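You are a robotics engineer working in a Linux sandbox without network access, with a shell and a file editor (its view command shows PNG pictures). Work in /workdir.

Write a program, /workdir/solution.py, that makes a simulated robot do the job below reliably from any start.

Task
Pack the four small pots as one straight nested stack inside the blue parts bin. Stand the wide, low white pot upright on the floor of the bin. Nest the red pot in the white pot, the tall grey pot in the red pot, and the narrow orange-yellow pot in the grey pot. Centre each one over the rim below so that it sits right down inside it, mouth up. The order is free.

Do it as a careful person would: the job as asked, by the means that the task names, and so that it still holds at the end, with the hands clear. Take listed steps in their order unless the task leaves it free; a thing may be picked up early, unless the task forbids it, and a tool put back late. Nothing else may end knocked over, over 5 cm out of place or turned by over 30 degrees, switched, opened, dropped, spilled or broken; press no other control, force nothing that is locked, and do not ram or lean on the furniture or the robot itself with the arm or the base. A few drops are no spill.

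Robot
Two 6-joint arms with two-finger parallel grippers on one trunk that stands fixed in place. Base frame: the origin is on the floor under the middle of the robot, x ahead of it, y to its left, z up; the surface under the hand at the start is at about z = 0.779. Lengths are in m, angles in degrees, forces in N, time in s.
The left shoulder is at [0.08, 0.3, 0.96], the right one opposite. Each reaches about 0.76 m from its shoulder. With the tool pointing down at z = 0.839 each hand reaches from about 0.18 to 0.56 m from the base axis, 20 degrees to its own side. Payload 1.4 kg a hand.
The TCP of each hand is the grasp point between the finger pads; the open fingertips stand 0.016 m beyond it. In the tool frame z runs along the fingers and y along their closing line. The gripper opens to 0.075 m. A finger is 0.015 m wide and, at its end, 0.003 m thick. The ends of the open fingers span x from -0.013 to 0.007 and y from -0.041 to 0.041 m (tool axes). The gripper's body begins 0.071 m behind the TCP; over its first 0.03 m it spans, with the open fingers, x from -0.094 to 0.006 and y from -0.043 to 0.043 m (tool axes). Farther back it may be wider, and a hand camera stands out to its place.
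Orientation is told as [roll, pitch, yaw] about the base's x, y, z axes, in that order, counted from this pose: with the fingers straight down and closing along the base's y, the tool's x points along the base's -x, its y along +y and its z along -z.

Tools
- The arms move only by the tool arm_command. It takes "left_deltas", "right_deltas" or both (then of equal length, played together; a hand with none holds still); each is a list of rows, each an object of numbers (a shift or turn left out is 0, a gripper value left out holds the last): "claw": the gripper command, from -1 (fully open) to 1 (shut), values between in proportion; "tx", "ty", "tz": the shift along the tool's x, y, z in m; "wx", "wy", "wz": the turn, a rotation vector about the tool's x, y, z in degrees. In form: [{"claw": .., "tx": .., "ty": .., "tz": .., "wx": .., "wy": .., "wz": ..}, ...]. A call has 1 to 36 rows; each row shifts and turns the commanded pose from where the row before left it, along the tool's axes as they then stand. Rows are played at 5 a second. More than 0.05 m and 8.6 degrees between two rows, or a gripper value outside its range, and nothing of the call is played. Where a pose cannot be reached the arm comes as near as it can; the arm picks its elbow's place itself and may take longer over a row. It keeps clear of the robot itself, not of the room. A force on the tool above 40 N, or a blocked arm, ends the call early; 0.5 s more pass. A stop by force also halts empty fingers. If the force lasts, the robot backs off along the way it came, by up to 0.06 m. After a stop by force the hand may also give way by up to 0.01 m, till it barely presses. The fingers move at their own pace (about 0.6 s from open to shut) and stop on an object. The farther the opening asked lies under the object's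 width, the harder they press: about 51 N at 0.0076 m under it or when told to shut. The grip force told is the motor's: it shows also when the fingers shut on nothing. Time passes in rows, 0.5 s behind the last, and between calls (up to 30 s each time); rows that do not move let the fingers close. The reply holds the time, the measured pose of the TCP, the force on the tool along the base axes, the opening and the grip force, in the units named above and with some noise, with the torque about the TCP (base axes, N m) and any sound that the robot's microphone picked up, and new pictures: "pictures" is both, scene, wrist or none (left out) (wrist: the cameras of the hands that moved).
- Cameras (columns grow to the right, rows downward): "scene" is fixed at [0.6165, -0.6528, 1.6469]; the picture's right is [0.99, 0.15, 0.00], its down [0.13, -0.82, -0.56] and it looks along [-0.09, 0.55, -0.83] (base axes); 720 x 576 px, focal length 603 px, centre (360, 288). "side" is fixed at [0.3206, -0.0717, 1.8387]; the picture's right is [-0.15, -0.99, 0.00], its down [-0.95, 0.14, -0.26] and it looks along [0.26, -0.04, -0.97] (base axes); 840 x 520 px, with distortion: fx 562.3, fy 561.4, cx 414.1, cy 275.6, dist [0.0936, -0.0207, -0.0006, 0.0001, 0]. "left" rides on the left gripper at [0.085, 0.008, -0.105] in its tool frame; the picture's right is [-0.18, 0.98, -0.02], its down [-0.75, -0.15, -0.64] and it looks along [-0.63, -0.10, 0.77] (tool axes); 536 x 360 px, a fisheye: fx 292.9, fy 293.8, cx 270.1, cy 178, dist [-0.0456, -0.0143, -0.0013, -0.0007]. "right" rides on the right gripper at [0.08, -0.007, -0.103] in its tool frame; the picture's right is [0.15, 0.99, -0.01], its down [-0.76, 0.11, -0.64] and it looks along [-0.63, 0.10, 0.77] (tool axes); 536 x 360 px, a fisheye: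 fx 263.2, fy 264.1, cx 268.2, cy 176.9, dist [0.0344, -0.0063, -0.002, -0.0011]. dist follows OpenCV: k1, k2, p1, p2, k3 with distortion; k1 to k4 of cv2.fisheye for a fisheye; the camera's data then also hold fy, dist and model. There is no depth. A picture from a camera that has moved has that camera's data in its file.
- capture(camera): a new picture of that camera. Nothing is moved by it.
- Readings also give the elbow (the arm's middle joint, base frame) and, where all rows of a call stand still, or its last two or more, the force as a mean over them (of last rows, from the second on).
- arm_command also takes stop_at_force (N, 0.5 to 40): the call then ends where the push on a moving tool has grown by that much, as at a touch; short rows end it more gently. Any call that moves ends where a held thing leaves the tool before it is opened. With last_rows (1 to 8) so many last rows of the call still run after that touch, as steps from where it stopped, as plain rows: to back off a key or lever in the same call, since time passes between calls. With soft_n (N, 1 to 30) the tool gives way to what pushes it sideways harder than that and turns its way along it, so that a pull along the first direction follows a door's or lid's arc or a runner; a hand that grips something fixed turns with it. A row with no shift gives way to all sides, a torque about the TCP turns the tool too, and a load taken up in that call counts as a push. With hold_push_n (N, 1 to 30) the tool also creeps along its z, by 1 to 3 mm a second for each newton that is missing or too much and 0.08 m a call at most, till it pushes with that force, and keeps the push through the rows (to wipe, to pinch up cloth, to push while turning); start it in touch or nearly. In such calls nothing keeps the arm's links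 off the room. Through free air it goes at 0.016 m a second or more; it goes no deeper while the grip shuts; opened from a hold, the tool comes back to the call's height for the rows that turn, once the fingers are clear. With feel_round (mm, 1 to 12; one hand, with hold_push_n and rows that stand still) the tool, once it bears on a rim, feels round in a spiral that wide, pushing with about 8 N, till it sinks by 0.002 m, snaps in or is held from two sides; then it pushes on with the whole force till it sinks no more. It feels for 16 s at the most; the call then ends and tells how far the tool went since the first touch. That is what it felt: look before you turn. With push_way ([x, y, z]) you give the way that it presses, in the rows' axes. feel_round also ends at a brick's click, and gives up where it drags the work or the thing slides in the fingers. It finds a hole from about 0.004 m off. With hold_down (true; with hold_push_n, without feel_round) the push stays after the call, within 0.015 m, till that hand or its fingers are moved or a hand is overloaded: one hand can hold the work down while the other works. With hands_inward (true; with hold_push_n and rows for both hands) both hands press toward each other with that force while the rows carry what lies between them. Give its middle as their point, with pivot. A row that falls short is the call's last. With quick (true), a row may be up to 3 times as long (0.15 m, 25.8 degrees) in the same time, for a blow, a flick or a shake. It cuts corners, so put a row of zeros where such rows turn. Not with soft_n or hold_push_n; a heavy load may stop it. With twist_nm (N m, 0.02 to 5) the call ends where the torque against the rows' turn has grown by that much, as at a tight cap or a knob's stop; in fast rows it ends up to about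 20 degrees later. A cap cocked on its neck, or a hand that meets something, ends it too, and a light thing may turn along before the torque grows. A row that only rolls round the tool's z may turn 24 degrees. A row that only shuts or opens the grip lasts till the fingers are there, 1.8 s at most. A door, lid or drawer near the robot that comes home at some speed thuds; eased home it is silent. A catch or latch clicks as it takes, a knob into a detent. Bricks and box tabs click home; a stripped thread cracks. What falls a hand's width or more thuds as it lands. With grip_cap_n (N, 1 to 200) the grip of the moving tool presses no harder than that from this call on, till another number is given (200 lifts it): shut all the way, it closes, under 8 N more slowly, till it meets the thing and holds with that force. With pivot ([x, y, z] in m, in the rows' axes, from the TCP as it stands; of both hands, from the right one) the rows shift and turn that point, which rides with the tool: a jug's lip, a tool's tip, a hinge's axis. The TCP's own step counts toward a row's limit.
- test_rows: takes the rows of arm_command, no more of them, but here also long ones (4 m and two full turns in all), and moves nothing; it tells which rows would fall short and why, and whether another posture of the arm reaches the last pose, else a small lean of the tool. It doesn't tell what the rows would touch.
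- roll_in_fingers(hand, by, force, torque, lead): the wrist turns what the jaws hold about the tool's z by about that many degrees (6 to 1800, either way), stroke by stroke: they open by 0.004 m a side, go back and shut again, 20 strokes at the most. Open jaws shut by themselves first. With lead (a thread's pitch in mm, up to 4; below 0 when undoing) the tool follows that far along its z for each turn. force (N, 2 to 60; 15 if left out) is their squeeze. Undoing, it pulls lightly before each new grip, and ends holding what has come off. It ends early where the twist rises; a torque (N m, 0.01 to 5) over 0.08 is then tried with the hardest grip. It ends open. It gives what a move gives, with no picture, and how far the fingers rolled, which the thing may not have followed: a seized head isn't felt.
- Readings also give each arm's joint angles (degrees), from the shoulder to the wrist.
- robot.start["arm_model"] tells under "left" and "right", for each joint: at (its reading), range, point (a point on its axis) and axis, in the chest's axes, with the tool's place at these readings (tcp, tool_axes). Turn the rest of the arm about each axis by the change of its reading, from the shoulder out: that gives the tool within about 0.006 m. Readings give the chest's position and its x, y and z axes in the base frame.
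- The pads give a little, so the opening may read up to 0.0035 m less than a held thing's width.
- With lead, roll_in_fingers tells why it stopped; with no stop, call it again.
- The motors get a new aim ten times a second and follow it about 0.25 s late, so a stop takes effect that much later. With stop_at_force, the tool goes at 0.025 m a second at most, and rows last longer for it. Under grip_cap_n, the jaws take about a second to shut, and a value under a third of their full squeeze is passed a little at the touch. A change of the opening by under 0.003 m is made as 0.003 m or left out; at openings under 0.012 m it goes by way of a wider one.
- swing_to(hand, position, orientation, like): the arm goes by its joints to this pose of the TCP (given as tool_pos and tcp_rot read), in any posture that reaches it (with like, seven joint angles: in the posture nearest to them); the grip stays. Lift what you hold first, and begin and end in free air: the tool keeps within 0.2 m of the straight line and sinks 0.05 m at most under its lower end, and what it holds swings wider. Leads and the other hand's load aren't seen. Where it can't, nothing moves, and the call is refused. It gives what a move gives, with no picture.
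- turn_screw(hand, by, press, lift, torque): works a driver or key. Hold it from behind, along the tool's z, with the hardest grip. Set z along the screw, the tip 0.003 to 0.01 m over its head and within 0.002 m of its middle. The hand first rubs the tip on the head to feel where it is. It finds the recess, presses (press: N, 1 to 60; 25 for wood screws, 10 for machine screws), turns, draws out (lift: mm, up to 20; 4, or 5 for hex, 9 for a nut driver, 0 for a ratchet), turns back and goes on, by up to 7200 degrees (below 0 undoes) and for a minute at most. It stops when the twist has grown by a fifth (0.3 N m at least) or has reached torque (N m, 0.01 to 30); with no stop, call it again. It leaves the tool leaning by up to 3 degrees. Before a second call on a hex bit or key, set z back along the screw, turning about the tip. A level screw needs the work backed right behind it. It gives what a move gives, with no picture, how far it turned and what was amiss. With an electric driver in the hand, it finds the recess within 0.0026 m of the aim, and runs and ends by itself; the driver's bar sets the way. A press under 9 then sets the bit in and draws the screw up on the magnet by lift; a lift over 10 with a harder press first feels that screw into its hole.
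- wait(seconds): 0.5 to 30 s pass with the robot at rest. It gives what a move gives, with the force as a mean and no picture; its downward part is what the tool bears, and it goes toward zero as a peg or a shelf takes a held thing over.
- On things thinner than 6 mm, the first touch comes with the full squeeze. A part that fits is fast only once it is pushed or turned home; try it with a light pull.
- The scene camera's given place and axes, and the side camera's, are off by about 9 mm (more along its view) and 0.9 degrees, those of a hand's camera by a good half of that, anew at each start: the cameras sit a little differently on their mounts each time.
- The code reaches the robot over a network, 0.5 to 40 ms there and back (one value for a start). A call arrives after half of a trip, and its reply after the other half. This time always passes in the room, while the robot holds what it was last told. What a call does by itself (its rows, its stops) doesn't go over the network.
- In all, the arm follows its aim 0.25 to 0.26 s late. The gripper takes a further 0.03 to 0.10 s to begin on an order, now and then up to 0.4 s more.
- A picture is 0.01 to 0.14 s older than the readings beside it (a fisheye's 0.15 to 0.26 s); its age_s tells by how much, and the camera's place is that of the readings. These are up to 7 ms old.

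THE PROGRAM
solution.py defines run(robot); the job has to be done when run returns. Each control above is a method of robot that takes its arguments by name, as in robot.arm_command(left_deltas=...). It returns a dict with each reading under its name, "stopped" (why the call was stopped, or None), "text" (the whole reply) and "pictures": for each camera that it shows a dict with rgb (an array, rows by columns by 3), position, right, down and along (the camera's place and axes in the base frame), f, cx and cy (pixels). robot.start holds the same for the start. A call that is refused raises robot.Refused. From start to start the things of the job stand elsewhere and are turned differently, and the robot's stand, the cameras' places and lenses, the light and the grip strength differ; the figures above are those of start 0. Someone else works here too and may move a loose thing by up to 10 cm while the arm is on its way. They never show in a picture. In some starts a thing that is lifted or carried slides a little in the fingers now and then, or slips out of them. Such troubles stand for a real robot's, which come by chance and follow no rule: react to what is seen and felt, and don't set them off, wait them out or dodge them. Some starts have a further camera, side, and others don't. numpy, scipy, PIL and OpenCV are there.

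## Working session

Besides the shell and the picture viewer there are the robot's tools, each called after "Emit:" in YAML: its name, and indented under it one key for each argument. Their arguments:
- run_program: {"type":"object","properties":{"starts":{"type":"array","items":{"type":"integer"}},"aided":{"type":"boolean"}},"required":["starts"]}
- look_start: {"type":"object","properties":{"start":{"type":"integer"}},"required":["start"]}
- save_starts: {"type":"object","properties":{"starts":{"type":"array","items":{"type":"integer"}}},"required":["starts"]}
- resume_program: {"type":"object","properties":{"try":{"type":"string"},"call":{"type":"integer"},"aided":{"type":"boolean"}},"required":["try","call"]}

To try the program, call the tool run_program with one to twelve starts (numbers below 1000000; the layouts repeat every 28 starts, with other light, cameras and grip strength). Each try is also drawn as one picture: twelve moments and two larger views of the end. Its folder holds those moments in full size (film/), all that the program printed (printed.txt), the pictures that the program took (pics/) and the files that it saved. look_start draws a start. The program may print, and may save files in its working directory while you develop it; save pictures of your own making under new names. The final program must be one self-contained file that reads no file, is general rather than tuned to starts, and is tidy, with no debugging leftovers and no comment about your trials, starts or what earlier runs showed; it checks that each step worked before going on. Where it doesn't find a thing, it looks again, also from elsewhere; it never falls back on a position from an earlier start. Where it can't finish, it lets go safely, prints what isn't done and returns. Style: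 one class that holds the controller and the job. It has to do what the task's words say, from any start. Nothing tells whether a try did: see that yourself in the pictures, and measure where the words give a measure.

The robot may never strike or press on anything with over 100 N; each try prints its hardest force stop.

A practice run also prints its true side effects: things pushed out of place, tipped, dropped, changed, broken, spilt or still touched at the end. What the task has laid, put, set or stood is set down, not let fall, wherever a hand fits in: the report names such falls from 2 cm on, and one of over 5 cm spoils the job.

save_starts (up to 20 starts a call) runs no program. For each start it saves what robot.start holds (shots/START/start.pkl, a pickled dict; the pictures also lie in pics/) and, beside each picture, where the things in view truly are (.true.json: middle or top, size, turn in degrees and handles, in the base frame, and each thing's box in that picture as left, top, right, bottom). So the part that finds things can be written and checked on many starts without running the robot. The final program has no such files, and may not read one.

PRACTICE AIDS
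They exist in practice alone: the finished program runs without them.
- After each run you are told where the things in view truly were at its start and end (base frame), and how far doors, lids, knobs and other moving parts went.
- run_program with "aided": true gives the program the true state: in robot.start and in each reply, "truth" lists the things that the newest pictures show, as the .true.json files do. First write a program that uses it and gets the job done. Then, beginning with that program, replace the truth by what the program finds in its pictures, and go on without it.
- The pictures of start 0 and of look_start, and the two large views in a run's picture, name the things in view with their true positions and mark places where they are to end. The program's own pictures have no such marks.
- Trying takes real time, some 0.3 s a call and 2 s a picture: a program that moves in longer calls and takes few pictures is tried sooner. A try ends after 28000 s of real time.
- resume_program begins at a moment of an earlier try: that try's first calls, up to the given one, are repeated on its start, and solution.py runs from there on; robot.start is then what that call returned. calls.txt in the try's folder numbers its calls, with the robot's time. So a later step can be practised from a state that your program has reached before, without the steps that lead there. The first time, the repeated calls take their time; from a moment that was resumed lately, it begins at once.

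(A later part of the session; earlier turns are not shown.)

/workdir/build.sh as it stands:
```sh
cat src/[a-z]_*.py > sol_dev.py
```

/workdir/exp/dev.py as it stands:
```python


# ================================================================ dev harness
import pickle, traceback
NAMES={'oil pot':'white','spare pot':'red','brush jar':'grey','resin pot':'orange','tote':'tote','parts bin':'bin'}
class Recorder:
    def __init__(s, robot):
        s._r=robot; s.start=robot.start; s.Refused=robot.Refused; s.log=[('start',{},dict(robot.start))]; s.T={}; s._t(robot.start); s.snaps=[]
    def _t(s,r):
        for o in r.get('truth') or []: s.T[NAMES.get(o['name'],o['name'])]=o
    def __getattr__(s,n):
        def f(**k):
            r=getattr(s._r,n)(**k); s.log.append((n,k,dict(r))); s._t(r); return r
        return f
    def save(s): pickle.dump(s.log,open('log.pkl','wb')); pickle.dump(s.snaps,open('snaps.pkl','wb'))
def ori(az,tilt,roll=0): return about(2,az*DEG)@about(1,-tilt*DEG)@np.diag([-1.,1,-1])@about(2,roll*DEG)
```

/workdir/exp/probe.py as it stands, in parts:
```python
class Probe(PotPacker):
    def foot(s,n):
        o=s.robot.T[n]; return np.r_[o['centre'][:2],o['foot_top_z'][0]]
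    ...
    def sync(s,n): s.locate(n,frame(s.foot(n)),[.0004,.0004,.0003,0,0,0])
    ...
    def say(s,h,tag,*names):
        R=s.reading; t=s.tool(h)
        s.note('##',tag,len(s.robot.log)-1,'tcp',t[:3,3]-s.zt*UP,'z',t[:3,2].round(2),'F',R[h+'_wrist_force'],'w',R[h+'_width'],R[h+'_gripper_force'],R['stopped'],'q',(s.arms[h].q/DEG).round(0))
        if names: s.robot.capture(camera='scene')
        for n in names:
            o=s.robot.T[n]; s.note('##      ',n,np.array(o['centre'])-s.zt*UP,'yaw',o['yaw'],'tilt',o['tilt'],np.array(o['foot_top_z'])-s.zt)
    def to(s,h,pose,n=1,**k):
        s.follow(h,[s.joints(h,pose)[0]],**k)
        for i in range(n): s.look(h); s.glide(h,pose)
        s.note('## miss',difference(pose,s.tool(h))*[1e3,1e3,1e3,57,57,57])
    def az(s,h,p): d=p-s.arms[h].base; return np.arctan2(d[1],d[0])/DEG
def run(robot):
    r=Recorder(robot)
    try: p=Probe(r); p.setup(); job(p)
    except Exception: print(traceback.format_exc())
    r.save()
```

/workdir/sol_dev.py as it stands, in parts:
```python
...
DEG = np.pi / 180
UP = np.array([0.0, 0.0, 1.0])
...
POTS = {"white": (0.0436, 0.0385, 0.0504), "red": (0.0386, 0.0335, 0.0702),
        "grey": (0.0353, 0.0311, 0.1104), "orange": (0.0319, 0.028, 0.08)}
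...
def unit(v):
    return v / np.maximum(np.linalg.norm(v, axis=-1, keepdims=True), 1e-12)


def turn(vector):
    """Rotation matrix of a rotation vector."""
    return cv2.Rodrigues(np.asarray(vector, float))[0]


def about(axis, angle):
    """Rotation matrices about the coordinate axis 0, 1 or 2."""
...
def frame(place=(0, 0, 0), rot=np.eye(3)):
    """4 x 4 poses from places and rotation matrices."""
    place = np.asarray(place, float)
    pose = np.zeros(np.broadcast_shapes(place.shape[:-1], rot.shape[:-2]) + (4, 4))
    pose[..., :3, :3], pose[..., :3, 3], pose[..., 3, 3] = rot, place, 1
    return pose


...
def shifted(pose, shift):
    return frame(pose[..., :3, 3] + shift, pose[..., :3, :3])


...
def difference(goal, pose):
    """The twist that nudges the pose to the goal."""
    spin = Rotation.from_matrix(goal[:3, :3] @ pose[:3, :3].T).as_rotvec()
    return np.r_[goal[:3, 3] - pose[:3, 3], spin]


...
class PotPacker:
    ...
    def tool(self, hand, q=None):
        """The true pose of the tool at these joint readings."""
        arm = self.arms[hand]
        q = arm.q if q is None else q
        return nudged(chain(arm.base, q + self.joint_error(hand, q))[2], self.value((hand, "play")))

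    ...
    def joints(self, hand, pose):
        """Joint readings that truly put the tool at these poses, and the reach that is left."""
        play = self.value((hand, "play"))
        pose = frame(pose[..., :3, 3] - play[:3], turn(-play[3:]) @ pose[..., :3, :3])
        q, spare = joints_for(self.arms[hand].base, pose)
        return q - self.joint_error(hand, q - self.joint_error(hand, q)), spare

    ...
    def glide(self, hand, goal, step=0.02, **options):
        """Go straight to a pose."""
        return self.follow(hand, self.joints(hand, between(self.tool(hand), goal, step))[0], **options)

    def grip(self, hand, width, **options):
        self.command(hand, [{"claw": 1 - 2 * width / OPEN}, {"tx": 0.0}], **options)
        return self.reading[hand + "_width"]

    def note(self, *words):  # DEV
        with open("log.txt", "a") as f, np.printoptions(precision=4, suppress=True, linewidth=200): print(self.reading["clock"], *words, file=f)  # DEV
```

View /workdir/v/m.png

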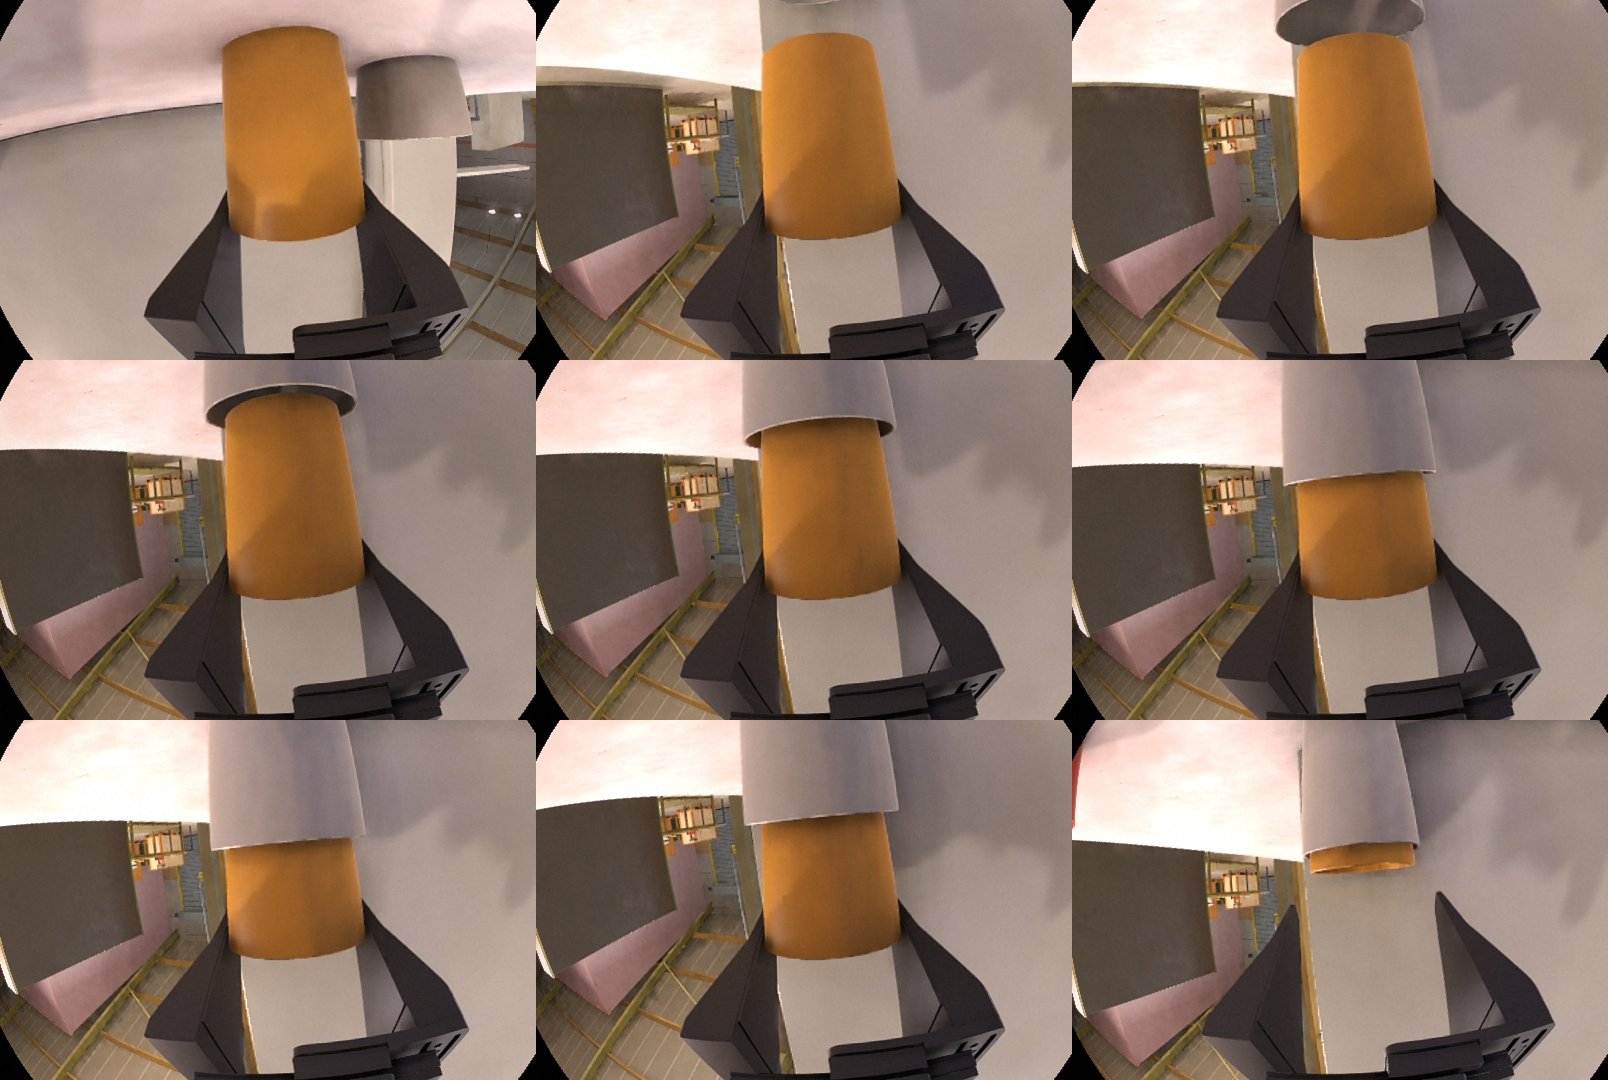

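```bash
cd /workdir
python3 - <<'E'
import pickle
L=pickle.load(open('runs/007_start7/log.pkl','rb'))
for i in list(range(36,49))+list(range(73,81)):
    o=[o for o in L[i][2].get('truth',[]) if o['name']=='resin pot']
    print(i,L[i][0],L[i][2].get('clock'),L[i][2].get('left_tool_pos'),L[i][2].get('left_width'),[(x['centre'],x['yaw'],x['tilt']) for x in o],[k for k in L[i][2] if 'sound' in k or 'heard' in k])
E
```

```text
36 arm_command 53.9 [0.2338, 0.7564, 0.8534] 0.0459 [([0.227, 0.769, 0.817], -3.0, 2)] []
37 capture None None None [([0.227, 0.769, 0.817], -3.0, 2)] []
38 capture None None None [([0.227, 0.769, 0.817], -3.0, 2)] []
39 arm_command 55.7 [0.2315, 0.7519, 0.8663] 0.0459 [([0.225, 0.764, 0.828], -2.0, 0)] []
40 capture None None None [([0.225, 0.764, 0.828], -2.0, 0)] []
41 wait 66.2 [0.2315, 0.7519, 0.8662] 0.0464 [([0.225, 0.764, 0.828], -3.0, 1)] []
42 capture None None None [([0.225, 0.764, 0.828], -3.0, 1)] []
43 arm_command 67.6 [0.2335, 0.7563, 0.8559] 0.0464 [([0.228, 0.769, 0.819], -3.0, 3)] []
44 arm_command 68.5 [0.2336, 0.7564, 0.8557] 0.0354 [([0.223, 0.757, 0.822], -3.0, 5)] []
45 arm_command 69.6 [0.2332, 0.7564, 0.8884] 0.027 [([0.223, 0.755, 0.854], -1.0, 7)] []
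46 arm_command 71.0 [0.2333, 0.7573, 0.89] 0.0748 [([0.203, 0.739, 0.816], -75.0, 0)] []
47 capture None None None [([0.203, 0.739, 0.816], -75.0, 0)] []
48 arm_command 72.1 [0.209, 0.7293, 0.8784] 0.0748 [([0.203, 0.739, 0.816], -75.0, 0)] []
73 capture None None None [([0.204, 0.738, 0.816], -75.0, 0)] []
74 capture None None None [([0.204, 0.738, 0.816], -75.0, 0)] []
75 arm_command 100.5 [0.2131, 0.7324, 1.004] 0.0616 [([0.202, 0.741, 0.978], -74.0, 1)] []
76 capture None None None [([0.202, 0.741, 0.978], -74.0, 1)] []
77 arm_command 103.4 [0.5567, 0.5486, 0.9963] 0.0616 [([0.551, 0.554, 0.976], -116.0, 6)] []
78 capture None None None [([0.551, 0.554, 0.976], -116.0, 6)] []
79 arm_command 104.4 [0.5596, 0.5483, 0.999] 0.0616 [([0.555, 0.553, 0.979], -117.0, 6)] []
80 capture None None None [([0.555, 0.553, 0.979], -117.0, 6)] []
```

```bash
cd /workdir && python3 - <<'E'
s=open('exp/probe.py').read()
s=s.replace("        if names: s.robot.capture(camera='scene')\n","")
s=s.replace("def run(robot):","""    def spread(s,h,w0):
        for w in np.arange(w0,.0751,.0032):
            if s.grip(h,w)<w-.0012: break
        s.note('## spread',w,s.reading[h+'_width'])
    def c(s,n): return np.array(s.robot.T[n]['centre'])
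    def rel(s,a,b): return (s.robot.T[a]['yaw']-s.robot.T[b]['yaw']+18)%36-18
    def brief(s,h,tag,a,b):
        T=s.robot.T; s.note('##',tag,'d',((s.c(a)-s.c(b))*1e3)[:2].round(),'foot %.0f'%((s.c(a)[2]-POTS[a][2]/2-s.c(b)[2]+POTS[b][2]/2)*1e3),'rel',s.rel(a,b),'tilt',T[a]['tilt'],T[b]['tilt'],b,(s.c(b)-s.zt*UP),T[b]['yaw'],'F',s.reading[h+'_wrist_force'],s.reading[h+'_width'],'tcpz %.4f'%(s.tool(h)[2,3]-s.zt))
    def spin(s,pose,c,a,dz=0): return frame(c+dz*UP,about(2,a*DEG))@frame(-c)@pose
def run(robot):""")
open('exp/probe.py','w').write(s)
E
cat > exp/p1.py <<'E'
def job(s):
    h='left'; o=s.foot('orange'); az=s.az(h,o); tilt=32
    s.to(h,frame(o+.17*UP,ori(az,35,0)))
    R=ori(az,tilt,0); c=o+.082*UP-R[:,2]*[1,1,0]*.004
    s.to(h,frame(c+.025*UP,R),2,width=.03)
    s.glide(h,frame(c,R),.004,stop_at_force=14)
    s.spread(h,.038); s.say(h,'open inside','orange')
    s.glide(h,frame(o+.21*UP,R)); s.say(h,'lifted','orange'); del s.things['orange']
    g=s.foot('grey'); R=ori(s.az(h,g),tilt,0)
    s.to(h,frame(g+.21*UP,R),1); s.say(h,'over grey','orange','grey')
    for d0,amp in ((5,0),(10,0),(18,14),(12,14),(-12,14),(18,0)):
        for k in range(3):
            d=s.c('grey')-s.c('orange')+(.055+.04+.004)*UP; a=(d0-s.rel('orange','grey')+18)%36-18
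            s.glide(h,shifted(s.spin(s.tool(h),s.c('orange'),a),d),.008)
        s.brief(h,'==== over %d %d'%(d0,amp),'orange','grey'); t=s.tool(h); c=s.c('orange')
        s.glide(h,shifted(t,-.068*UP),.005,stop_at_force=14); s.brief(h,'pre','orange','grey')
        for i,z in enumerate((.072,.075,.078,.082,.086,.09,.095)):
            a=amp*(-1)**i*(1,1,1,.7,.4,.2,0)[i]
            ok=s.glide(h,s.spin(t,c,a,-z),.008,stop_at_force=20); s.brief(h,'in %.0f %.3f'%(a,z),'orange','grey')
            if not ok: break
        s.glide(h,shifted(s.tool(h),.025*UP),.005); s.brief(h,'up','orange','grey')
        if s.c('grey')[2]-s.zt>.06: break
        s.glide(h,t,.008); s.brief(h,'up','orange','grey')
    s.robot.capture(camera=h)
    s.glide(h,shifted(t,-.068*UP),.005,stop_at_force=14); s.grip(h,.02); s.brief(h,'released','orange','grey')
    s.glide(h,t); s.brief(h,'end','orange','grey')
E
sh build.sh && cat sol_dev.py exp/dev.py exp/probe.py exp/p1.py > solution.py && python3 -c "import solution"
```

```text
(no output)
```

Emit:
run_program:
  starts: [7]
  aided: true

```text
start 7: the program ran to its end; ended at 180 s after 105 calls; force stops 0; side effects: none; picture: runs/008_start7/film.png
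truly, at the start (base frame, m): oil pot middle [0.138, 0.827, 0.801], turned 116.0 degrees; tote top [0.316, 0.492, 0.78], turned -59.0 degrees; spare pot middle [0.594, 0.337, 0.811], turned -169.0 degrees; brush jar middle [0.556, 0.561, 0.831], turned 84.0 degrees; resin pot middle [0.225, 0.767, 0.816], turned -3.0 degrees; parts bin middle [0.316, 0.492, 0.831], turned -59.0 degrees
truly, at the end (base frame, m): oil pot middle [0.138, 0.827, 0.801], turned 116.0 degrees; tote top [0.316, 0.492, 0.78], turned -59.0 degrees; spare pot middle [0.594, 0.337, 0.811], turned -169.0 degrees; brush jar middle [0.522, 0.526, 0.831], turned 132.0 degrees; resin pot middle [0.523, 0.527, 0.857], turned -66.0 degrees; parts bin middle [0.316, 0.492, 0.831], turned -59.0 degrees
```

```bash
cd /workdir && cat runs/008_start7/log.txt | cut -c1-170 | grep -v ' fit '
```

```text
13.4 ## miss [-1.6936  0.0191  2.2045  0.4208  0.0489 -0.0696]
16.7 ## miss [-1.0842 -2.8356 -1.7598 -0.6195  0.1134 -0.1114]
28.4 ## spread 0.0476 0.0435
28.4 ## open inside 19 tcp [0.2248 0.7641 0.082 ] z [ 0.18  0.5  -0.85] F [-1.3, -3.1, 1.1] w 0.0435 0.0 None q [68. 35. 90. 26. -3.  1.]
28.4 ##       orange [0.226 0.767 0.04 ] yaw -3.0 tilt 0 [0.   0.08]
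30.5 ## lifted 20 tcp [0.2268 0.7662 0.2109] z [ 0.18  0.5  -0.85] F [-0.5, -4.9, -1.9] w 0.0445 0.0 None q [68. 32. 65. 54. -2.  1.]
30.5 ##       orange [0.226 0.77  0.168] yaw -2.0 tilt 1 [0.127 0.208]
34.6 ## miss [ 4.1725 -1.9205 13.2402  0.5103 -1.0189 -0.45  ]
34.6 ## over grey 23 tcp [0.5518 0.5629 0.1968] z [ 0.45  0.24 -0.86] F [6.3, 2.0, -0.2] w 0.0445 0.1 None q [27. 58. 21. 73. -2.  1.]
34.6 ##       orange [0.552 0.559 0.156] yaw -44.0 tilt 1 [0.115 0.197]
34.6 ##       grey [0.556 0.561 0.055] yaw 84.0 tilt 0 [0.   0.11]
38.7 ## ==== over 5 0 d [-1. -1.] foot 121 rel 6.0 tilt 1 0 grey [0.555 0.56  0.055] 84.0 F [-4.8, -1.6, 1.2] 0.0445 tcpz 0.2023
40.6 STOPPED stopped in row 7 (left hand): the force on the tool changed by as much as was asked; the commanded pose now lies on the row's line, as far along as the tool 
40.6 ## pre d [-1. -1.] foot 94 rel 6.0 tilt 0 0 grey [0.555 0.56  0.055] 84.0 F [-13.5, -7.4, -6.3] 0.0445 tcpz 0.1719
42.9 ## in 0 0.072 d [-1. -2.] foot 57 rel 4.0 tilt 1 0 grey [0.551 0.557 0.055] 85.0 F [7.2, 3.3, 1.2] 0.0445 tcpz 0.1319
44.0 ## in 0 0.075 d [-1. -2.] foot 55 rel 3.0 tilt 1 0 grey [0.55  0.556 0.055] 86.0 F [3.4, -0.3, -0.7] 0.0445 tcpz 0.1307
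45.2 ## in 0 0.078 d [-1. -1.] foot 51 rel 3.0 tilt 1 0 grey [0.549 0.555 0.055] 86.0 F [1.0, -0.5, 1.1] 0.0445 tcpz 0.1262
46.2 ## in 0 0.082 d [-1. -1.] foot 43 rel 3.0 tilt 0 0 grey [0.548 0.554 0.055] 86.0 F [-3.0, -1.0, -0.2] 0.0445 tcpz 0.1185
47.3 ## in 0 0.086 d [0. 0.] foot 41 rel 3.0 tilt 0 0 grey [0.547 0.554 0.055] 86.0 F [4.9, 2.3, 1.5] 0.0445 tcpz 0.1168
48.2 ## in 0 0.090 d [-1.  0.] foot 35 rel 3.0 tilt 0 0 grey [0.548 0.554 0.055] 86.0 F [-5.5, -3.4, -0.1] 0.0445 tcpz 0.1104
49.1 ## in 0 0.095 d [0. 0.] foot 34 rel 3.0 tilt 0 0 grey [0.548 0.554 0.055] 86.0 F [-3.1, -2.6, 0.2] 0.0445 tcpz 0.1090
51.0 ## up d [1. 0.] foot 54 rel 3.0 tilt 1 0 grey [0.547 0.554 0.055] 86.0 F [0.7, 1.1, -1.9] 0.0445 tcpz 0.1296
53.8 ## up d [6. 3.] foot 126 rel 3.0 tilt 1 0 grey [0.547 0.554 0.055] 86.0 F [-5.3, -1.6, -1.8] 0.0445 tcpz 0.2088
57.4 ## ==== over 10 0 d [ 0. -2.] foot 107 rel 9.0 tilt 0 0 grey [0.547 0.554 0.055] 86.0 F [7.7, 3.2, 1.7] 0.0445 tcpz 0.1851
61.2 ## pre d [0. 0.] foot 46 rel 9.0 tilt 1 0 grey [0.546 0.552 0.055] 86.0 F [0.5, 0.1, 0.7] 0.0445 tcpz 0.1213
62.4 ## in 0 0.072 d [0. 0.] foot 41 rel 9.0 tilt 1 0 grey [0.546 0.552 0.055] 86.0 F [-1.8, -1.0, 1.6] 0.0445 tcpz 0.1164
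63.4 ## in 0 0.075 d [0. 0.] foot 34 rel 7.0 tilt 1 0 grey [0.547 0.552 0.055] 88.0 F [2.1, 0.4, 0.2] 0.0445 tcpz 0.1092
64.5 ## in 0 0.078 d [0. 0.] foot 32 rel 7.0 tilt 1 0 grey [0.547 0.552 0.055] 88.0 F [1.1, 0.6, -0.6] 0.0445 tcpz 0.1081
65.4 ## in 0 0.082 d [0. 0.] foot 26 rel 5.0 tilt 0 0 grey [0.546 0.552 0.055] 90.0 F [4.0, 1.7, 1.1] 0.0445 tcpz 0.1017
66.6 ## in 0 0.086 d [0. 0.] foot 24 rel 3.0 tilt 1 0 grey [0.547 0.552 0.055] 92.0 F [-4.0, -2.7, -0.1] 0.0445 tcpz 0.0991
67.5 ## in 0 0.090 d [0. 0.] foot 23 rel 2.0 tilt 1 0 grey [0.547 0.552 0.055] 93.0 F [-6.9, -3.2, 0.5] 0.0445 tcpz 0.0986
68.7 ## in 0 0.095 d [1. 0.] foot 23 rel 1.0 tilt 0 0 grey [0.55  0.555 0.055] 94.0 F [2.2, 1.8, 3.5] 0.0447 tcpz 0.0983
70.6 ## up d [0. 1.] foot 31 rel 0.0 tilt 2 1 grey [0.543 0.55  0.056] 95.0 F [-1.3, -0.7, -1.7] 0.0447 tcpz 0.1086
73.3 ## up d [4. 1.] foot 110 rel 0.0 tilt 1 0 grey [0.543 0.55  0.055] 95.0 F [-6.4, -3.5, -2.3] 0.0447 tcpz 0.1879
77.5 ## ==== over 18 14 d [4. 2.] foot 120 rel -18.0 tilt 2 0 grey [0.543 0.55  0.055] 95.0 F [-2.5, -1.9, -0.6] 0.0447 tcpz 0.2031
78.8 STOPPED stopped in row 3 (left hand): the force on the tool changed by as much as was asked; the commanded pose now lies on the row's line, as far along as the tool 
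78.8 ## pre d [0. 1.] foot 104 rel -18.0 tilt 3 0 grey [0.542 0.549 0.055] 95.0 F [-6.5, -3.6, -2.1] 0.0447 tcpz 0.1850
81.5 ## in 14 0.072 d [0. 0.] foot 49 rel -5.0 tilt 2 0 grey [0.538 0.551 0.055] 96.0 F [8.6, 4.8, 1.0] 0.0447 tcpz 0.1255
84.9 ## in -14 0.075 d [1. 1.] foot 56 rel 6.0 tilt 1 0 grey [0.542 0.55  0.055] 93.0 F [-4.9, -3.4, -0.7] 0.0447 tcpz 0.1324
88.2 ## in 14 0.078 d [ 0. -1.] foot 44 rel -4.0 tilt 1 0 grey [0.539 0.551 0.055] 95.0 F [6.3, 3.2, 0.5] 0.0447 tcpz 0.1202
91.2 ## in -10 0.082 d [0. 1.] foot 49 rel 10.0 tilt 1 0 grey [0.542 0.549 0.055] 93.0 F [-1.0, -1.7, -1.9] 0.0447 tcpz 0.1262
93.3 ## in 6 0.086 d [0. 0.] foot 40 rel 15.0 tilt 1 0 grey [0.542 0.553 0.055] 104.0 F [3.0, 2.8, 0.8] 0.0447 tcpz 0.1162
94.9 ## in -3 0.090 d [0. 0.] foot 39 rel 6.0 tilt 1 0 grey [0.54  0.55  0.055] 104.0 F [-5.8, -3.8, -0.9] 0.0447 tcpz 0.1151
96.0 ## in 0 0.095 d [-1.  0.] foot 30 rel 6.0 tilt 1 0 grey [0.542 0.55  0.055] 107.0 F [3.7, 2.7, 0.5] 0.0447 tcpz 0.1066
98.0 ## up d [1. 1.] foot 51 rel 5.0 tilt 1 0 grey [0.539 0.548 0.055] 108.0 F [1.0, 1.0, -2.7] 0.0447 tcpz 0.1280
100.7 ## up d [6. 7.] foot 127 rel 6.0 tilt 1 0 grey [0.539 0.548 0.055] 108.0 F [-6.0, -3.2, -2.3] 0.0447 tcpz 0.2091
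103.9 ## ==== over 12 14 d [ 0. -1.] foot 107 rel 12.0 tilt 1 0 grey [0.539 0.548 0.055] 108.0 F [3.7, 1.0, -0.1] 0.0447 tcpz 0.1834
107.8 ## pre d [ 0. -1.] foot 42 rel 11.0 tilt 0 0 grey [0.54  0.548 0.055] 109.0 F [0.6, 0.6, 1.1] 0.0447 tcpz 0.1182
110.0 ## in 14 0.072 d [0. 0.] foot 40 rel 16.0 tilt 1 0 grey [0.542 0.55  0.055] 118.0 F [4.0, 2.0, 1.8] 0.0447 tcpz 0.1165
113.4 ## in -14 0.075 d [0. 0.] foot 31 rel -3.0 tilt 1 0 grey [0.541 0.545 0.055] 110.0 F [-5.7, -3.3, -1.9] 0.0447 tcpz 0.1076
116.7 ## in 14 0.078 d [1. 0.] foot 23 rel 2.0 tilt 0 0 grey [0.535 0.549 0.055] 132.0 F [1.2, 2.0, -1.2] 0.0447 tcpz 0.0995
119.7 ## in -10 0.082 d [0. 1.] foot 29 rel -6.0 tilt 1 0 grey [0.542 0.543 0.055] 116.0 F [-9.1, -5.9, -1.8] 0.0447 tcpz 0.1047
121.8 ## in 6 0.086 d [0. 0.] foot 24 rel 1.0 tilt 1 0 grey [0.541 0.551 0.055] 125.0 F [3.5, 2.1, 0.3] 0.0447 tcpz 0.0997
123.5 ## in -3 0.090 d [0. 0.] foot 24 rel 0.0 tilt 1 1 grey [0.544 0.546 0.055] 118.0 F [-5.6, -2.5, 0.6] 0.0447 tcpz 0.0997
124.9 ## in 0 0.095 d [0. 0.] foot 23 rel 0.0 tilt 0 0 grey [0.547 0.549 0.055] 120.0 F [3.0, 2.3, 6.3] 0.045 tcpz 0.0984
126.8 ## up d [0. 0.] foot 31 rel 0.0 tilt 3 1 grey [0.536 0.545 0.056] 120.0 F [1.2, 0.0, -0.9] 0.045 tcpz 0.1088
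129.6 ## up d [2. 1.] foot 98 rel 0.0 tilt 2 0 grey [0.535 0.545 0.055] 120.0 F [-4.3, -2.0, -2.8] 0.0451 tcpz 0.1753
133.4 ## ==== over -12 14 d [3. 2.] foot 121 rel -12.0 tilt 1 0 grey [0.535 0.545 0.055] 120.0 F [-5.8, -3.0, -1.9] 0.0451 tcpz 0.2008
134.6 STOPPED stopped in row 3 (left hand): the force on the tool changed by as much as was asked; the commanded pose now lies on the row's line, as far along as the tool
134.6 ## pre d [0. 0.] foot 103 rel -12.0 tilt 2 0 grey [0.535 0.545 0.055] 120.0 F [12.1, 5.9, 2.5] 0.0451 tcpz 0.1816
137.3 ## in 14 0.072 d [0. 2.] foot 57 rel 1.0 tilt 0 0 grey [0.534 0.548 0.055] 121.0 F [-1.8, -0.7, -1.1] 0.0451 tcpz 0.1337
140.7 ## in -14 0.075 d [0. 0.] foot 51 rel 12.0 tilt 2 0 grey [0.537 0.545 0.055] 118.0 F [-8.0, -6.5, -1.7] 0.0451 tcpz 0.1281
144.0 ## in 14 0.078 d [-1.  0.] foot 40 rel -2.0 tilt 1 0 grey [0.534 0.547 0.055] 124.0 F [8.4, 4.3, -0.2] 0.0451 tcpz 0.1169
147.0 ## in -10 0.082 d [1. 1.] foot 47 rel 12.0 tilt 1 0 grey [0.537 0.545 0.055] 122.0 F [-5.9, -3.7, -1.4] 0.0451 tcpz 0.1244
149.1 ## in 6 0.086 d [-1.  0.] foot 39 rel 13.0 tilt 1 0 grey [0.536 0.55  0.055] 137.0 F [5.8, 4.0, 1.7] 0.0451 tcpz 0.1155
150.7 ## in -3 0.090 d [0. 0.] foot 34 rel 8.0 tilt 1 0 grey [0.537 0.544 0.055] 133.0 F [-4.0, -1.6, 0.4] 0.0451 tcpz 0.1104
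151.9 ## in 0 0.095 d [0. 0.] foot 24 rel 4.0 tilt 0 0 grey [0.535 0.545 0.055] 140.0 F [0.7, 0.2, -0.7] 0.0451 tcpz 0.1007
153.9 ## up d [0. 0.] foot 47 rel 2.0 tilt 1 0 grey [0.534 0.545 0.055] 142.0 F [0.6, 0.9, -2.2] 0.0451 tcpz 0.1241
156.6 ## up d [2. 3.] foot 127 rel 3.0 tilt 1 0 grey [0.534 0.545 0.055] 141.0 F [-7.1, -4.5, -2.7] 0.0451 tcpz 0.2072
160.7 ## ==== over 18 0 d [2. 1.] foot 118 rel -18.0 tilt 1 0 grey [0.534 0.545 0.055] 141.0 F [-5.0, -1.9, -2.4] 0.0451 tcpz 0.1947
161.8 STOPPED stopped in row 3 (left hand): the force on the tool changed by as much as was asked; the commanded pose now lies on the row's line, as far along as the tool
161.8 ## pre d [2. 0.] foot 110 rel -18.0 tilt 1 0 grey [0.534 0.545 0.055] 141.0 F [0.0, 0.2, -1.0] 0.0451 tcpz 0.1870
165.4 ## in 0 0.072 d [0. 0.] foot 50 rel 17.0 tilt 2 0 grey [0.538 0.546 0.055] 142.0 F [0.1, 0.9, 1.4] 0.0451 tcpz 0.1263
166.4 ## in 0 0.075 d [0. 0.] foot 42 rel 17.0 tilt 1 0 grey [0.537 0.545 0.055] 142.0 F [-2.1, -1.4, -0.2] 0.0451 tcpz 0.1179
167.3 ## in 0 0.078 d [0. 0.] foot 41 rel 17.0 tilt 1 0 grey [0.537 0.545 0.055] 142.0 F [-3.1, -1.1, 1.4] 0.0451 tcpz 0.1177
168.3 ## in 0 0.082 d [0. 0.] foot 41 rel 17.0 tilt 1 0 grey [0.537 0.545 0.055] 142.0 F [-2.7, -1.4, 1.8] 0.0451 tcpz 0.1174
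169.4 ## in 0 0.086 d [0. 1.] foot 41 rel 17.0 tilt 1 0 grey [0.542 0.546 0.055] 142.0 F [3.7, 1.7, 5.1] 0.0451 tcpz 0.1172
170.7 ## in 0 0.090 d [0. 0.] foot 41 rel 17.0 tilt 1 0 grey [0.546 0.548 0.055] 142.0 F [3.2, 1.7, 7.1] 0.0451 tcpz 0.1169
172.3 ## in 0 0.095 d [0. 0.] foot 41 rel 17.0 tilt 1 0 grey [0.546 0.548 0.055] 142.0 F [1.3, 1.0, 10.1] 0.0451 tcpz 0.1158
174.2 ## up d [0. 0.] foot 41 rel -18.0 tilt 1 0 grey [0.533 0.543 0.055] 141.0 F [-6.4, -2.8, -0.8] 0.0451 tcpz 0.1172
176.9 ## up d [1. 1.] foot 41 rel 17.0 tilt 1 2 grey [0.528 0.539 0.109] 142.0 F [-1.1, -2.0, -1.7] 0.0451 tcpz 0.1725
178.0 STOPPED stopped in row 3 (left hand): the force on the tool changed by as much as was asked; the commanded pose now lies on the row's line, as far along as the tool
179.3 ## released d [1. 1.] foot 41 rel -18.0 tilt 1 0 grey [0.522 0.526 0.055] 132.0 F [0.0, 0.6, -0.2] 0.0203 tcpz 0.1672
180.5 ## end d [1. 1.] foot 41 rel -18.0 tilt 1 0 grey [0.522 0.526 0.055] 132.0 F [1.1, -0.8, -1.9] 0.0203 tcpz 0.1937
```

```bash
cd /workdir
cat > exp/p1.py <<'E'
def job(s):
    names=('red','white') if s.foot('white')[1]>.7 else ('grey','red')
    h='left' if s.foot('white')[1]>.7 else 'right'
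    for n in names:
        rim,ft,H=POTS[n]
        for kind,tilt,d in (('rim',45,.02),('rim',55,.016),('rim',55,.011),('rim',62,.013),('rim',68,.011),('in',45,.014),('in',55,.012),('in',62,.012)):
            o=s.foot(n); az=s.az(h,o); R=ori(az,tilt,0); u=unit(R[:,2]*[1,1,0]); y=R[:,1]; L=d*np.tan(tilt*DEG)+.003
            if kind=='rim': R=turn(-u*(rim-ft)/H)@R
            tip=o+(H-d)*UP+u*.45*L+(y*(rim-.002) if kind=='rim' else 0); g=frame(tip-R@[.006,0,.0165],R)
            if s.joints(h,shifted(g,.03*UP))[1]<.005: continue
            w=.03 if kind=='rim' else 2*rim-.036
            s.to(h,shifted(g,.07*UP-.02*u),1,width=w); s.to(h,shifted(g,.025*UP),2)
            s.glide(h,g,.005,stop_at_force=14); e=difference(g,s.tool(h))[:3]*1e3
            if kind=='rim': s.grip(h,0)
            else: s.spread(h,w+.007)
            T=s.robot.T; a=(T[n]['tilt'],((s.c(n)-o)@np.c_[u,y]*1e3).round()); p=s.tool(h)
            s.glide(h,shifted(p,.025*UP),.01); s.robot.capture(camera=h); s.robot.wait(seconds=5)
            s.note('#### ',n,kind,tilt,d,'err',e.round(1),'shut',a,'lift tilt',T[n]['tilt'],'moved',((s.c(n)-o-H/2*UP-(s.tool(h)-p)[:3,3])@np.c_[u,y,UP]*1e3).round(),'w',s.reading[h+'_width'],'q',(s.arms[h].q/DEG).round())
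            s.glide(h,p,.005,stop_at_force=14); s.grip(h,w); s.glide(h,shifted(g,.05*UP),.01); s.say(h,'down',n); s.sync(n)
        s.to(h,shifted(g,.12*UP-.05*u),0)
E
sh build.sh && cat sol_dev.py exp/dev.py exp/probe.py exp/p1.py > solution.py && python3 -c "import solution"
```

```text
(no output)
```

Emit:
run_program:
  starts: [35,18]
  aided: true

```text
start 35: the program ran to its end; ended at 360 s after 283 calls; force stops 0; side effects: none; picture: runs/009_start35/film.png
truly, at the start (base frame, m): oil pot middle [0.138, 0.827, 0.801], turned 116.0 degrees; tote top [0.316, 0.492, 0.78], turned -59.0 degrees; spare pot middle [0.594, 0.337, 0.811], turned -169.0 degrees; brush jar middle [0.556, 0.561, 0.831], turned 84.0 degrees; resin pot middle [0.225, 0.767, 0.816], turned -3.0 degrees; parts bin middle [0.316, 0.492, 0.831], turned -59.0 degrees
truly, at the end (base frame, m): oil pot middle [0.131, 0.879, 0.801], turned 154.0 degrees; tote top [0.316, 0.492, 0.78], turned -59.0 degrees; spare pot middle [0.653, 0.312, 0.811], turned 164.0 degrees; brush jar middle [0.556, 0.561, 0.831], turned 84.0 degrees; resin pot middle [0.225, 0.767, 0.816], turned -3.0 degrees; parts bin middle [0.316, 0.492, 0.831], turned -59.0 degrees

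start 18: the program ran to its end; ended at 366 s after 298 calls; force stops 0; side effects: none; picture: runs/009_start18/film.png
truly, at the start (base frame, m): oil pot middle [0.633, -0.02, 0.8], turned -171.0 degrees; tote top [0.467, -0.298, 0.779], turned 87.0 degrees; spare pot middle [0.416, -0.539, 0.81], turned 99.0 degrees; brush jar middle [0.588, -0.598, 0.83], turned 74.0 degrees; resin pot middle [0.7, -0.188, 0.815], turned 157.0 degrees; parts bin middle [0.467, -0.298, 0.833], turned 87.0 degrees
truly, at the end (base frame, m): oil pot middle [0.633, -0.02, 0.8], turned -171.0 degrees; tote top [0.467, -0.298, 0.779], turned 87.0 degrees; spare pot middle [0.419, -0.537, 0.81], turned 107.0 degrees; brush jar middle [0.614, -0.596, 0.83], turned 68.0 degrees; resin pot middle [0.7, -0.188, 0.815], turned 157.0 degrees; parts bin middle [0.467, -0.298, 0.833], turned 87.0 degrees
```

```bash
cd /workdir && cat runs/009_start*/log.txt | cut -c1-200 | grep -E '####|STOP|spread'
```

```text
16.7 STOPPED stopped in row 2 (right hand): the force on the tool changed by as much as was asked; the commanded pose now lies on the row's line, as far along as the tool got
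19.1 ####  grey rim 45 0.02 err [  0.7  -0.6 -20.9] shut (0, array([0., 0.])) lift tilt 0 moved [ -1.   0. -24.] w 0.0 q [-25.  53.  48.  37.   4.   7.]
25.7 STOPPED stopped in row 3 (right hand): the force on the tool changed by as much as was asked; the commanded pose now lies on the row's line, as far along as the tool got
37.9 ####  grey rim 55 0.016 err [-2.2  1.4 -4.9] shut (0, array([6., 1.])) lift tilt 2 moved [ 3.  1. -0.] w 0.002 q [-25.  46.  74.   9.   5.   6.]
57.8 ####  grey rim 55 0.011 err [ 1.2  0.4 -5.8] shut (0, array([-0., -1.])) lift tilt 2 moved [-3. -1. -1.] w 0.0016 q [-25.  45.  74.  10.   5.   6.]
78.0 ####  grey rim 62 0.013 err [-0.8 -0.2 -6.4] shut (0, array([0., 1.])) lift tilt 2 moved [-2.  1. -1.] w 0.0016 q [-24.  44.  81.  -3.   4.   5.]
97.8 ####  grey rim 68 0.011 err [1.  0.7 1.9] shut (3, array([-4., -2.])) lift tilt 2 moved [-5. -2.  2.] w 0.0066 q [-24.  44.  88. -15.   4.   4.]
115.0 STOPPED stopped in row 3 (right hand): the force on the tool changed by as much as was asked; the commanded pose now lies on the row's line, as far along as the tool got
125.3 ## spread 0.07360000000000001 0.0737
126.6 ####  grey in 45 0.014 err [ -0.1   0.4 -12.6] shut (0, array([4., 1.])) lift tilt 0 moved [  4.   1. -28.] w 0.0737 q [-28.  55.  45.  38.  -0.   5.]
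133.2 STOPPED stopped in row 3 (right hand): the force on the tool changed by as much as was asked; the commanded pose now lies on the row's line, as far along as the tool got
148.1 ## spread 0.057600000000000005 0.0546
149.4 ####  grey in 55 0.012 err [-0.4  1.1 -5. ] shut (1, array([0., 1.])) lift tilt 0 moved [  6.   0. -17.] w 0.0573 q [-28.  48.  69.  12.  -0.   4.]
174.5 ## spread 0.064 0.0612
175.8 ####  grey in 62 0.012 err [ 0.5  0.7 -6.8] shut (0, array([7., 2.])) lift tilt 0 moved [  6.   3. -16.] w 0.0636 q [-28.  45.  79.  -3.  -0.   5.]
198.5 ####  red rim 45 0.02 err [-2.5 -0.3 -3.2] shut (3, array([6., 0.])) lift tilt 2 moved [6. 2. 2.] w 0.0035 q [-25.  19. 120.   0.   9.   8.]
219.1 ####  red rim 55 0.016 err [ 0.8 -0.8  0.7] shut (2, array([0., 0.])) lift tilt 1 moved [-0.  2.  1.] w 0.0051 q [-25.  17. 130. -18.  10.   7.]
239.5 ####  red rim 55 0.011 err [-1.3  1.2 -1.5] shut (0, array([3., 1.])) lift tilt 0 moved [3. 1. 1.] w 0.002 q [-25.  15. 131. -17.  10.   6.]
259.7 ####  red rim 62 0.013 err [ 0.1  0.4 -1.3] shut (1, array([1., 1.])) lift tilt 1 moved [ 1. -1.  2.] w 0.0043 q [-25.  17. 136. -32.  10.   5.]
280.7 ####  red rim 68 0.011 err [ 1.  -1.7  1.8] shut (3, array([-2.,  2.])) lift tilt 3 moved [-2.  3.  2.] w 0.0066 q [-25.  19. 142. -45.  10.   5.]
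303.9 ## spread 0.06100000000000001 0.0589
305.2 ####  red in 45 0.014 err [ 0.3 -1.4 -1.6] shut (0, array([0., 0.])) lift tilt 0 moved [-0. -0.  0.] w 0.0589 q [-32.  17. 120.   1.   1.   6.]
328.1 ## spread 0.06100000000000001 0.0577
329.4 ####  red in 55 0.012 err [ 0.4 -0.3 -0.5] shut (1, array([ 1., -1.])) lift tilt 1 moved [ 0. -1.  1.] w 0.0577 q [-33.  15. 131. -18.   1.   6.]
352.3 ## spread 0.06100000000000001 0.0577
353.6 ####  red in 62 0.012 err [ 1.9 -1.2  0.3] shut (1, array([ 1., -1.])) lift tilt 1 moved [-0. -1.  1.] w 0.0577 q [-32.  15. 138. -32.   1.   5.]
19.6 ####  red rim 45 0.02 err [1.7 0.2 1.8] shut (0, array([ 55., -27.])) lift tilt 0 moved [ 53. -26. -24.] w 0.0 q [ 9. 40. 86. 13.  5.  2.]
40.5 ####  red rim 55 0.016 err [ 1.7 -0.8 -2.3] shut (1, array([1., 2.])) lift tilt 1 moved [ 1.  2. -0.] w 0.0045 q [ 7. 45. 84.  0.  6.  1.]
61.2 ####  red rim 55 0.011 err [1.1 0.1 0.6] shut (2, array([-2.,  0.])) lift tilt 0 moved [ -5.  -9. -17.] w 0.0 q [ 6. 44. 85.  1.  5.  1.]
67.1 STOPPED stopped in row 1 (left hand): the held thing left the tool; the commanded pose is now the measured one
79.9 ####  red rim 62 0.013 err [ 0.5 -1.3  1.6] shut (1, array([-1.,  2.])) lift tilt 1 moved [-2.  2.  0.] w 0.006 q [  5.  43.  95. -16.   5.   1.]
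100.5 ####  red rim 68 0.011 err [2.5 0.6 1.8] shut (6, array([2., 1.])) lift tilt 5 moved [-0. -1.  3.] w 0.006 q [  6.  42. 101. -26.   5.  -1.]
122.6 ## spread 0.05780000000000001 0.054
123.9 ####  red in 45 0.014 err [ 0.2  0.9 -1. ] shut (0, array([-0., -1.])) lift tilt 1 moved [-2. -1. -0.] w 0.0542 q [ 0. 49. 69. 21. -1.  1.]
146.1 ## spread 0.05780000000000001 0.0565
147.4 ####  red in 55 0.012 err [-0.3  0.2 -1.1] shut (1, array([0., 0.])) lift tilt 0 moved [ -1.   0. -20.] w 0.0583 q [ 0. 44. 84.  0. -1.  1.]
170.2 ## spread 0.06100000000000001 0.057
171.5 ####  red in 62 0.012 err [-0.6 -0.9 -1. ] shut (0, array([0., 1.])) lift tilt 0 moved [  3.   2. -20.] w 0.061 q [  1.  43.  93. -14.  -1.   1.]
197.7 ####  white rim 45 0.02 err [-1.   0.7 -3.7] shut (1, array([8., 1.])) lift tilt 2 moved [ 8.  4. -2.] w 0.0037 q [87. 37. 95.  6.  8.  2.]
218.2 ####  white rim 55 0.016 err [-0.9  1.9 -1.9] shut (1, array([6., 2.])) lift tilt 0 moved [ 6.  3. -0.] w 0.0053 q [ 88.  36. 106. -13.   7.   1.]
238.6 ####  white rim 55 0.011 err [-0.9  1.3 -0.7] shut (0, array([3., 0.])) lift tilt 2 moved [ 3.  1. -2.] w 0.0053 q [ 88.  36. 104. -10.   7.   1.]
259.0 ####  white rim 62 0.013 err [-0.5 -0.9 -7.8] shut (3, array([15., -1.])) lift tilt 4 moved [20.  2. -3.] w 0.0018 q [ 87.  36. 109. -23.   6.   0.]
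278.9 ####  white rim 68 0.011 err [-0.5  3.1  1.5] shut (1, array([-1.,  4.])) lift tilt 1 moved [-1.  5. -2.] w 0.0053 q [ 88.  41. 107. -32.   6.  -1.]
300.8 ## spread 0.0678 0.0653
302.1 ####  white in 45 0.014 err [-0.7  2.4  1.9] shut (0, array([0., 0.])) lift tilt 2 moved [-0. -0. -1.] w 0.0653 q [81. 45. 82. 13. -3.  1.]
323.6 ## spread 0.0678 0.0648
324.9 ####  white in 55 0.012 err [-0.5  3.4 -0.6] shut (0, array([-1.,  1.])) lift tilt 2 moved [-1.  1. -2.] w 0.0648 q [81. 42. 94. -6. -3.  2.]
346.9 ## spread 0.0678 0.0655
348.2 ####  white in 62 0.012 err [-0.7  0.3  1.6] shut (0, array([ 3., -2.])) lift tilt 3 moved [ 2. -1. -2.] w 0.0655 q [ 81.  42. 101. -19.  -2.   2.]
```

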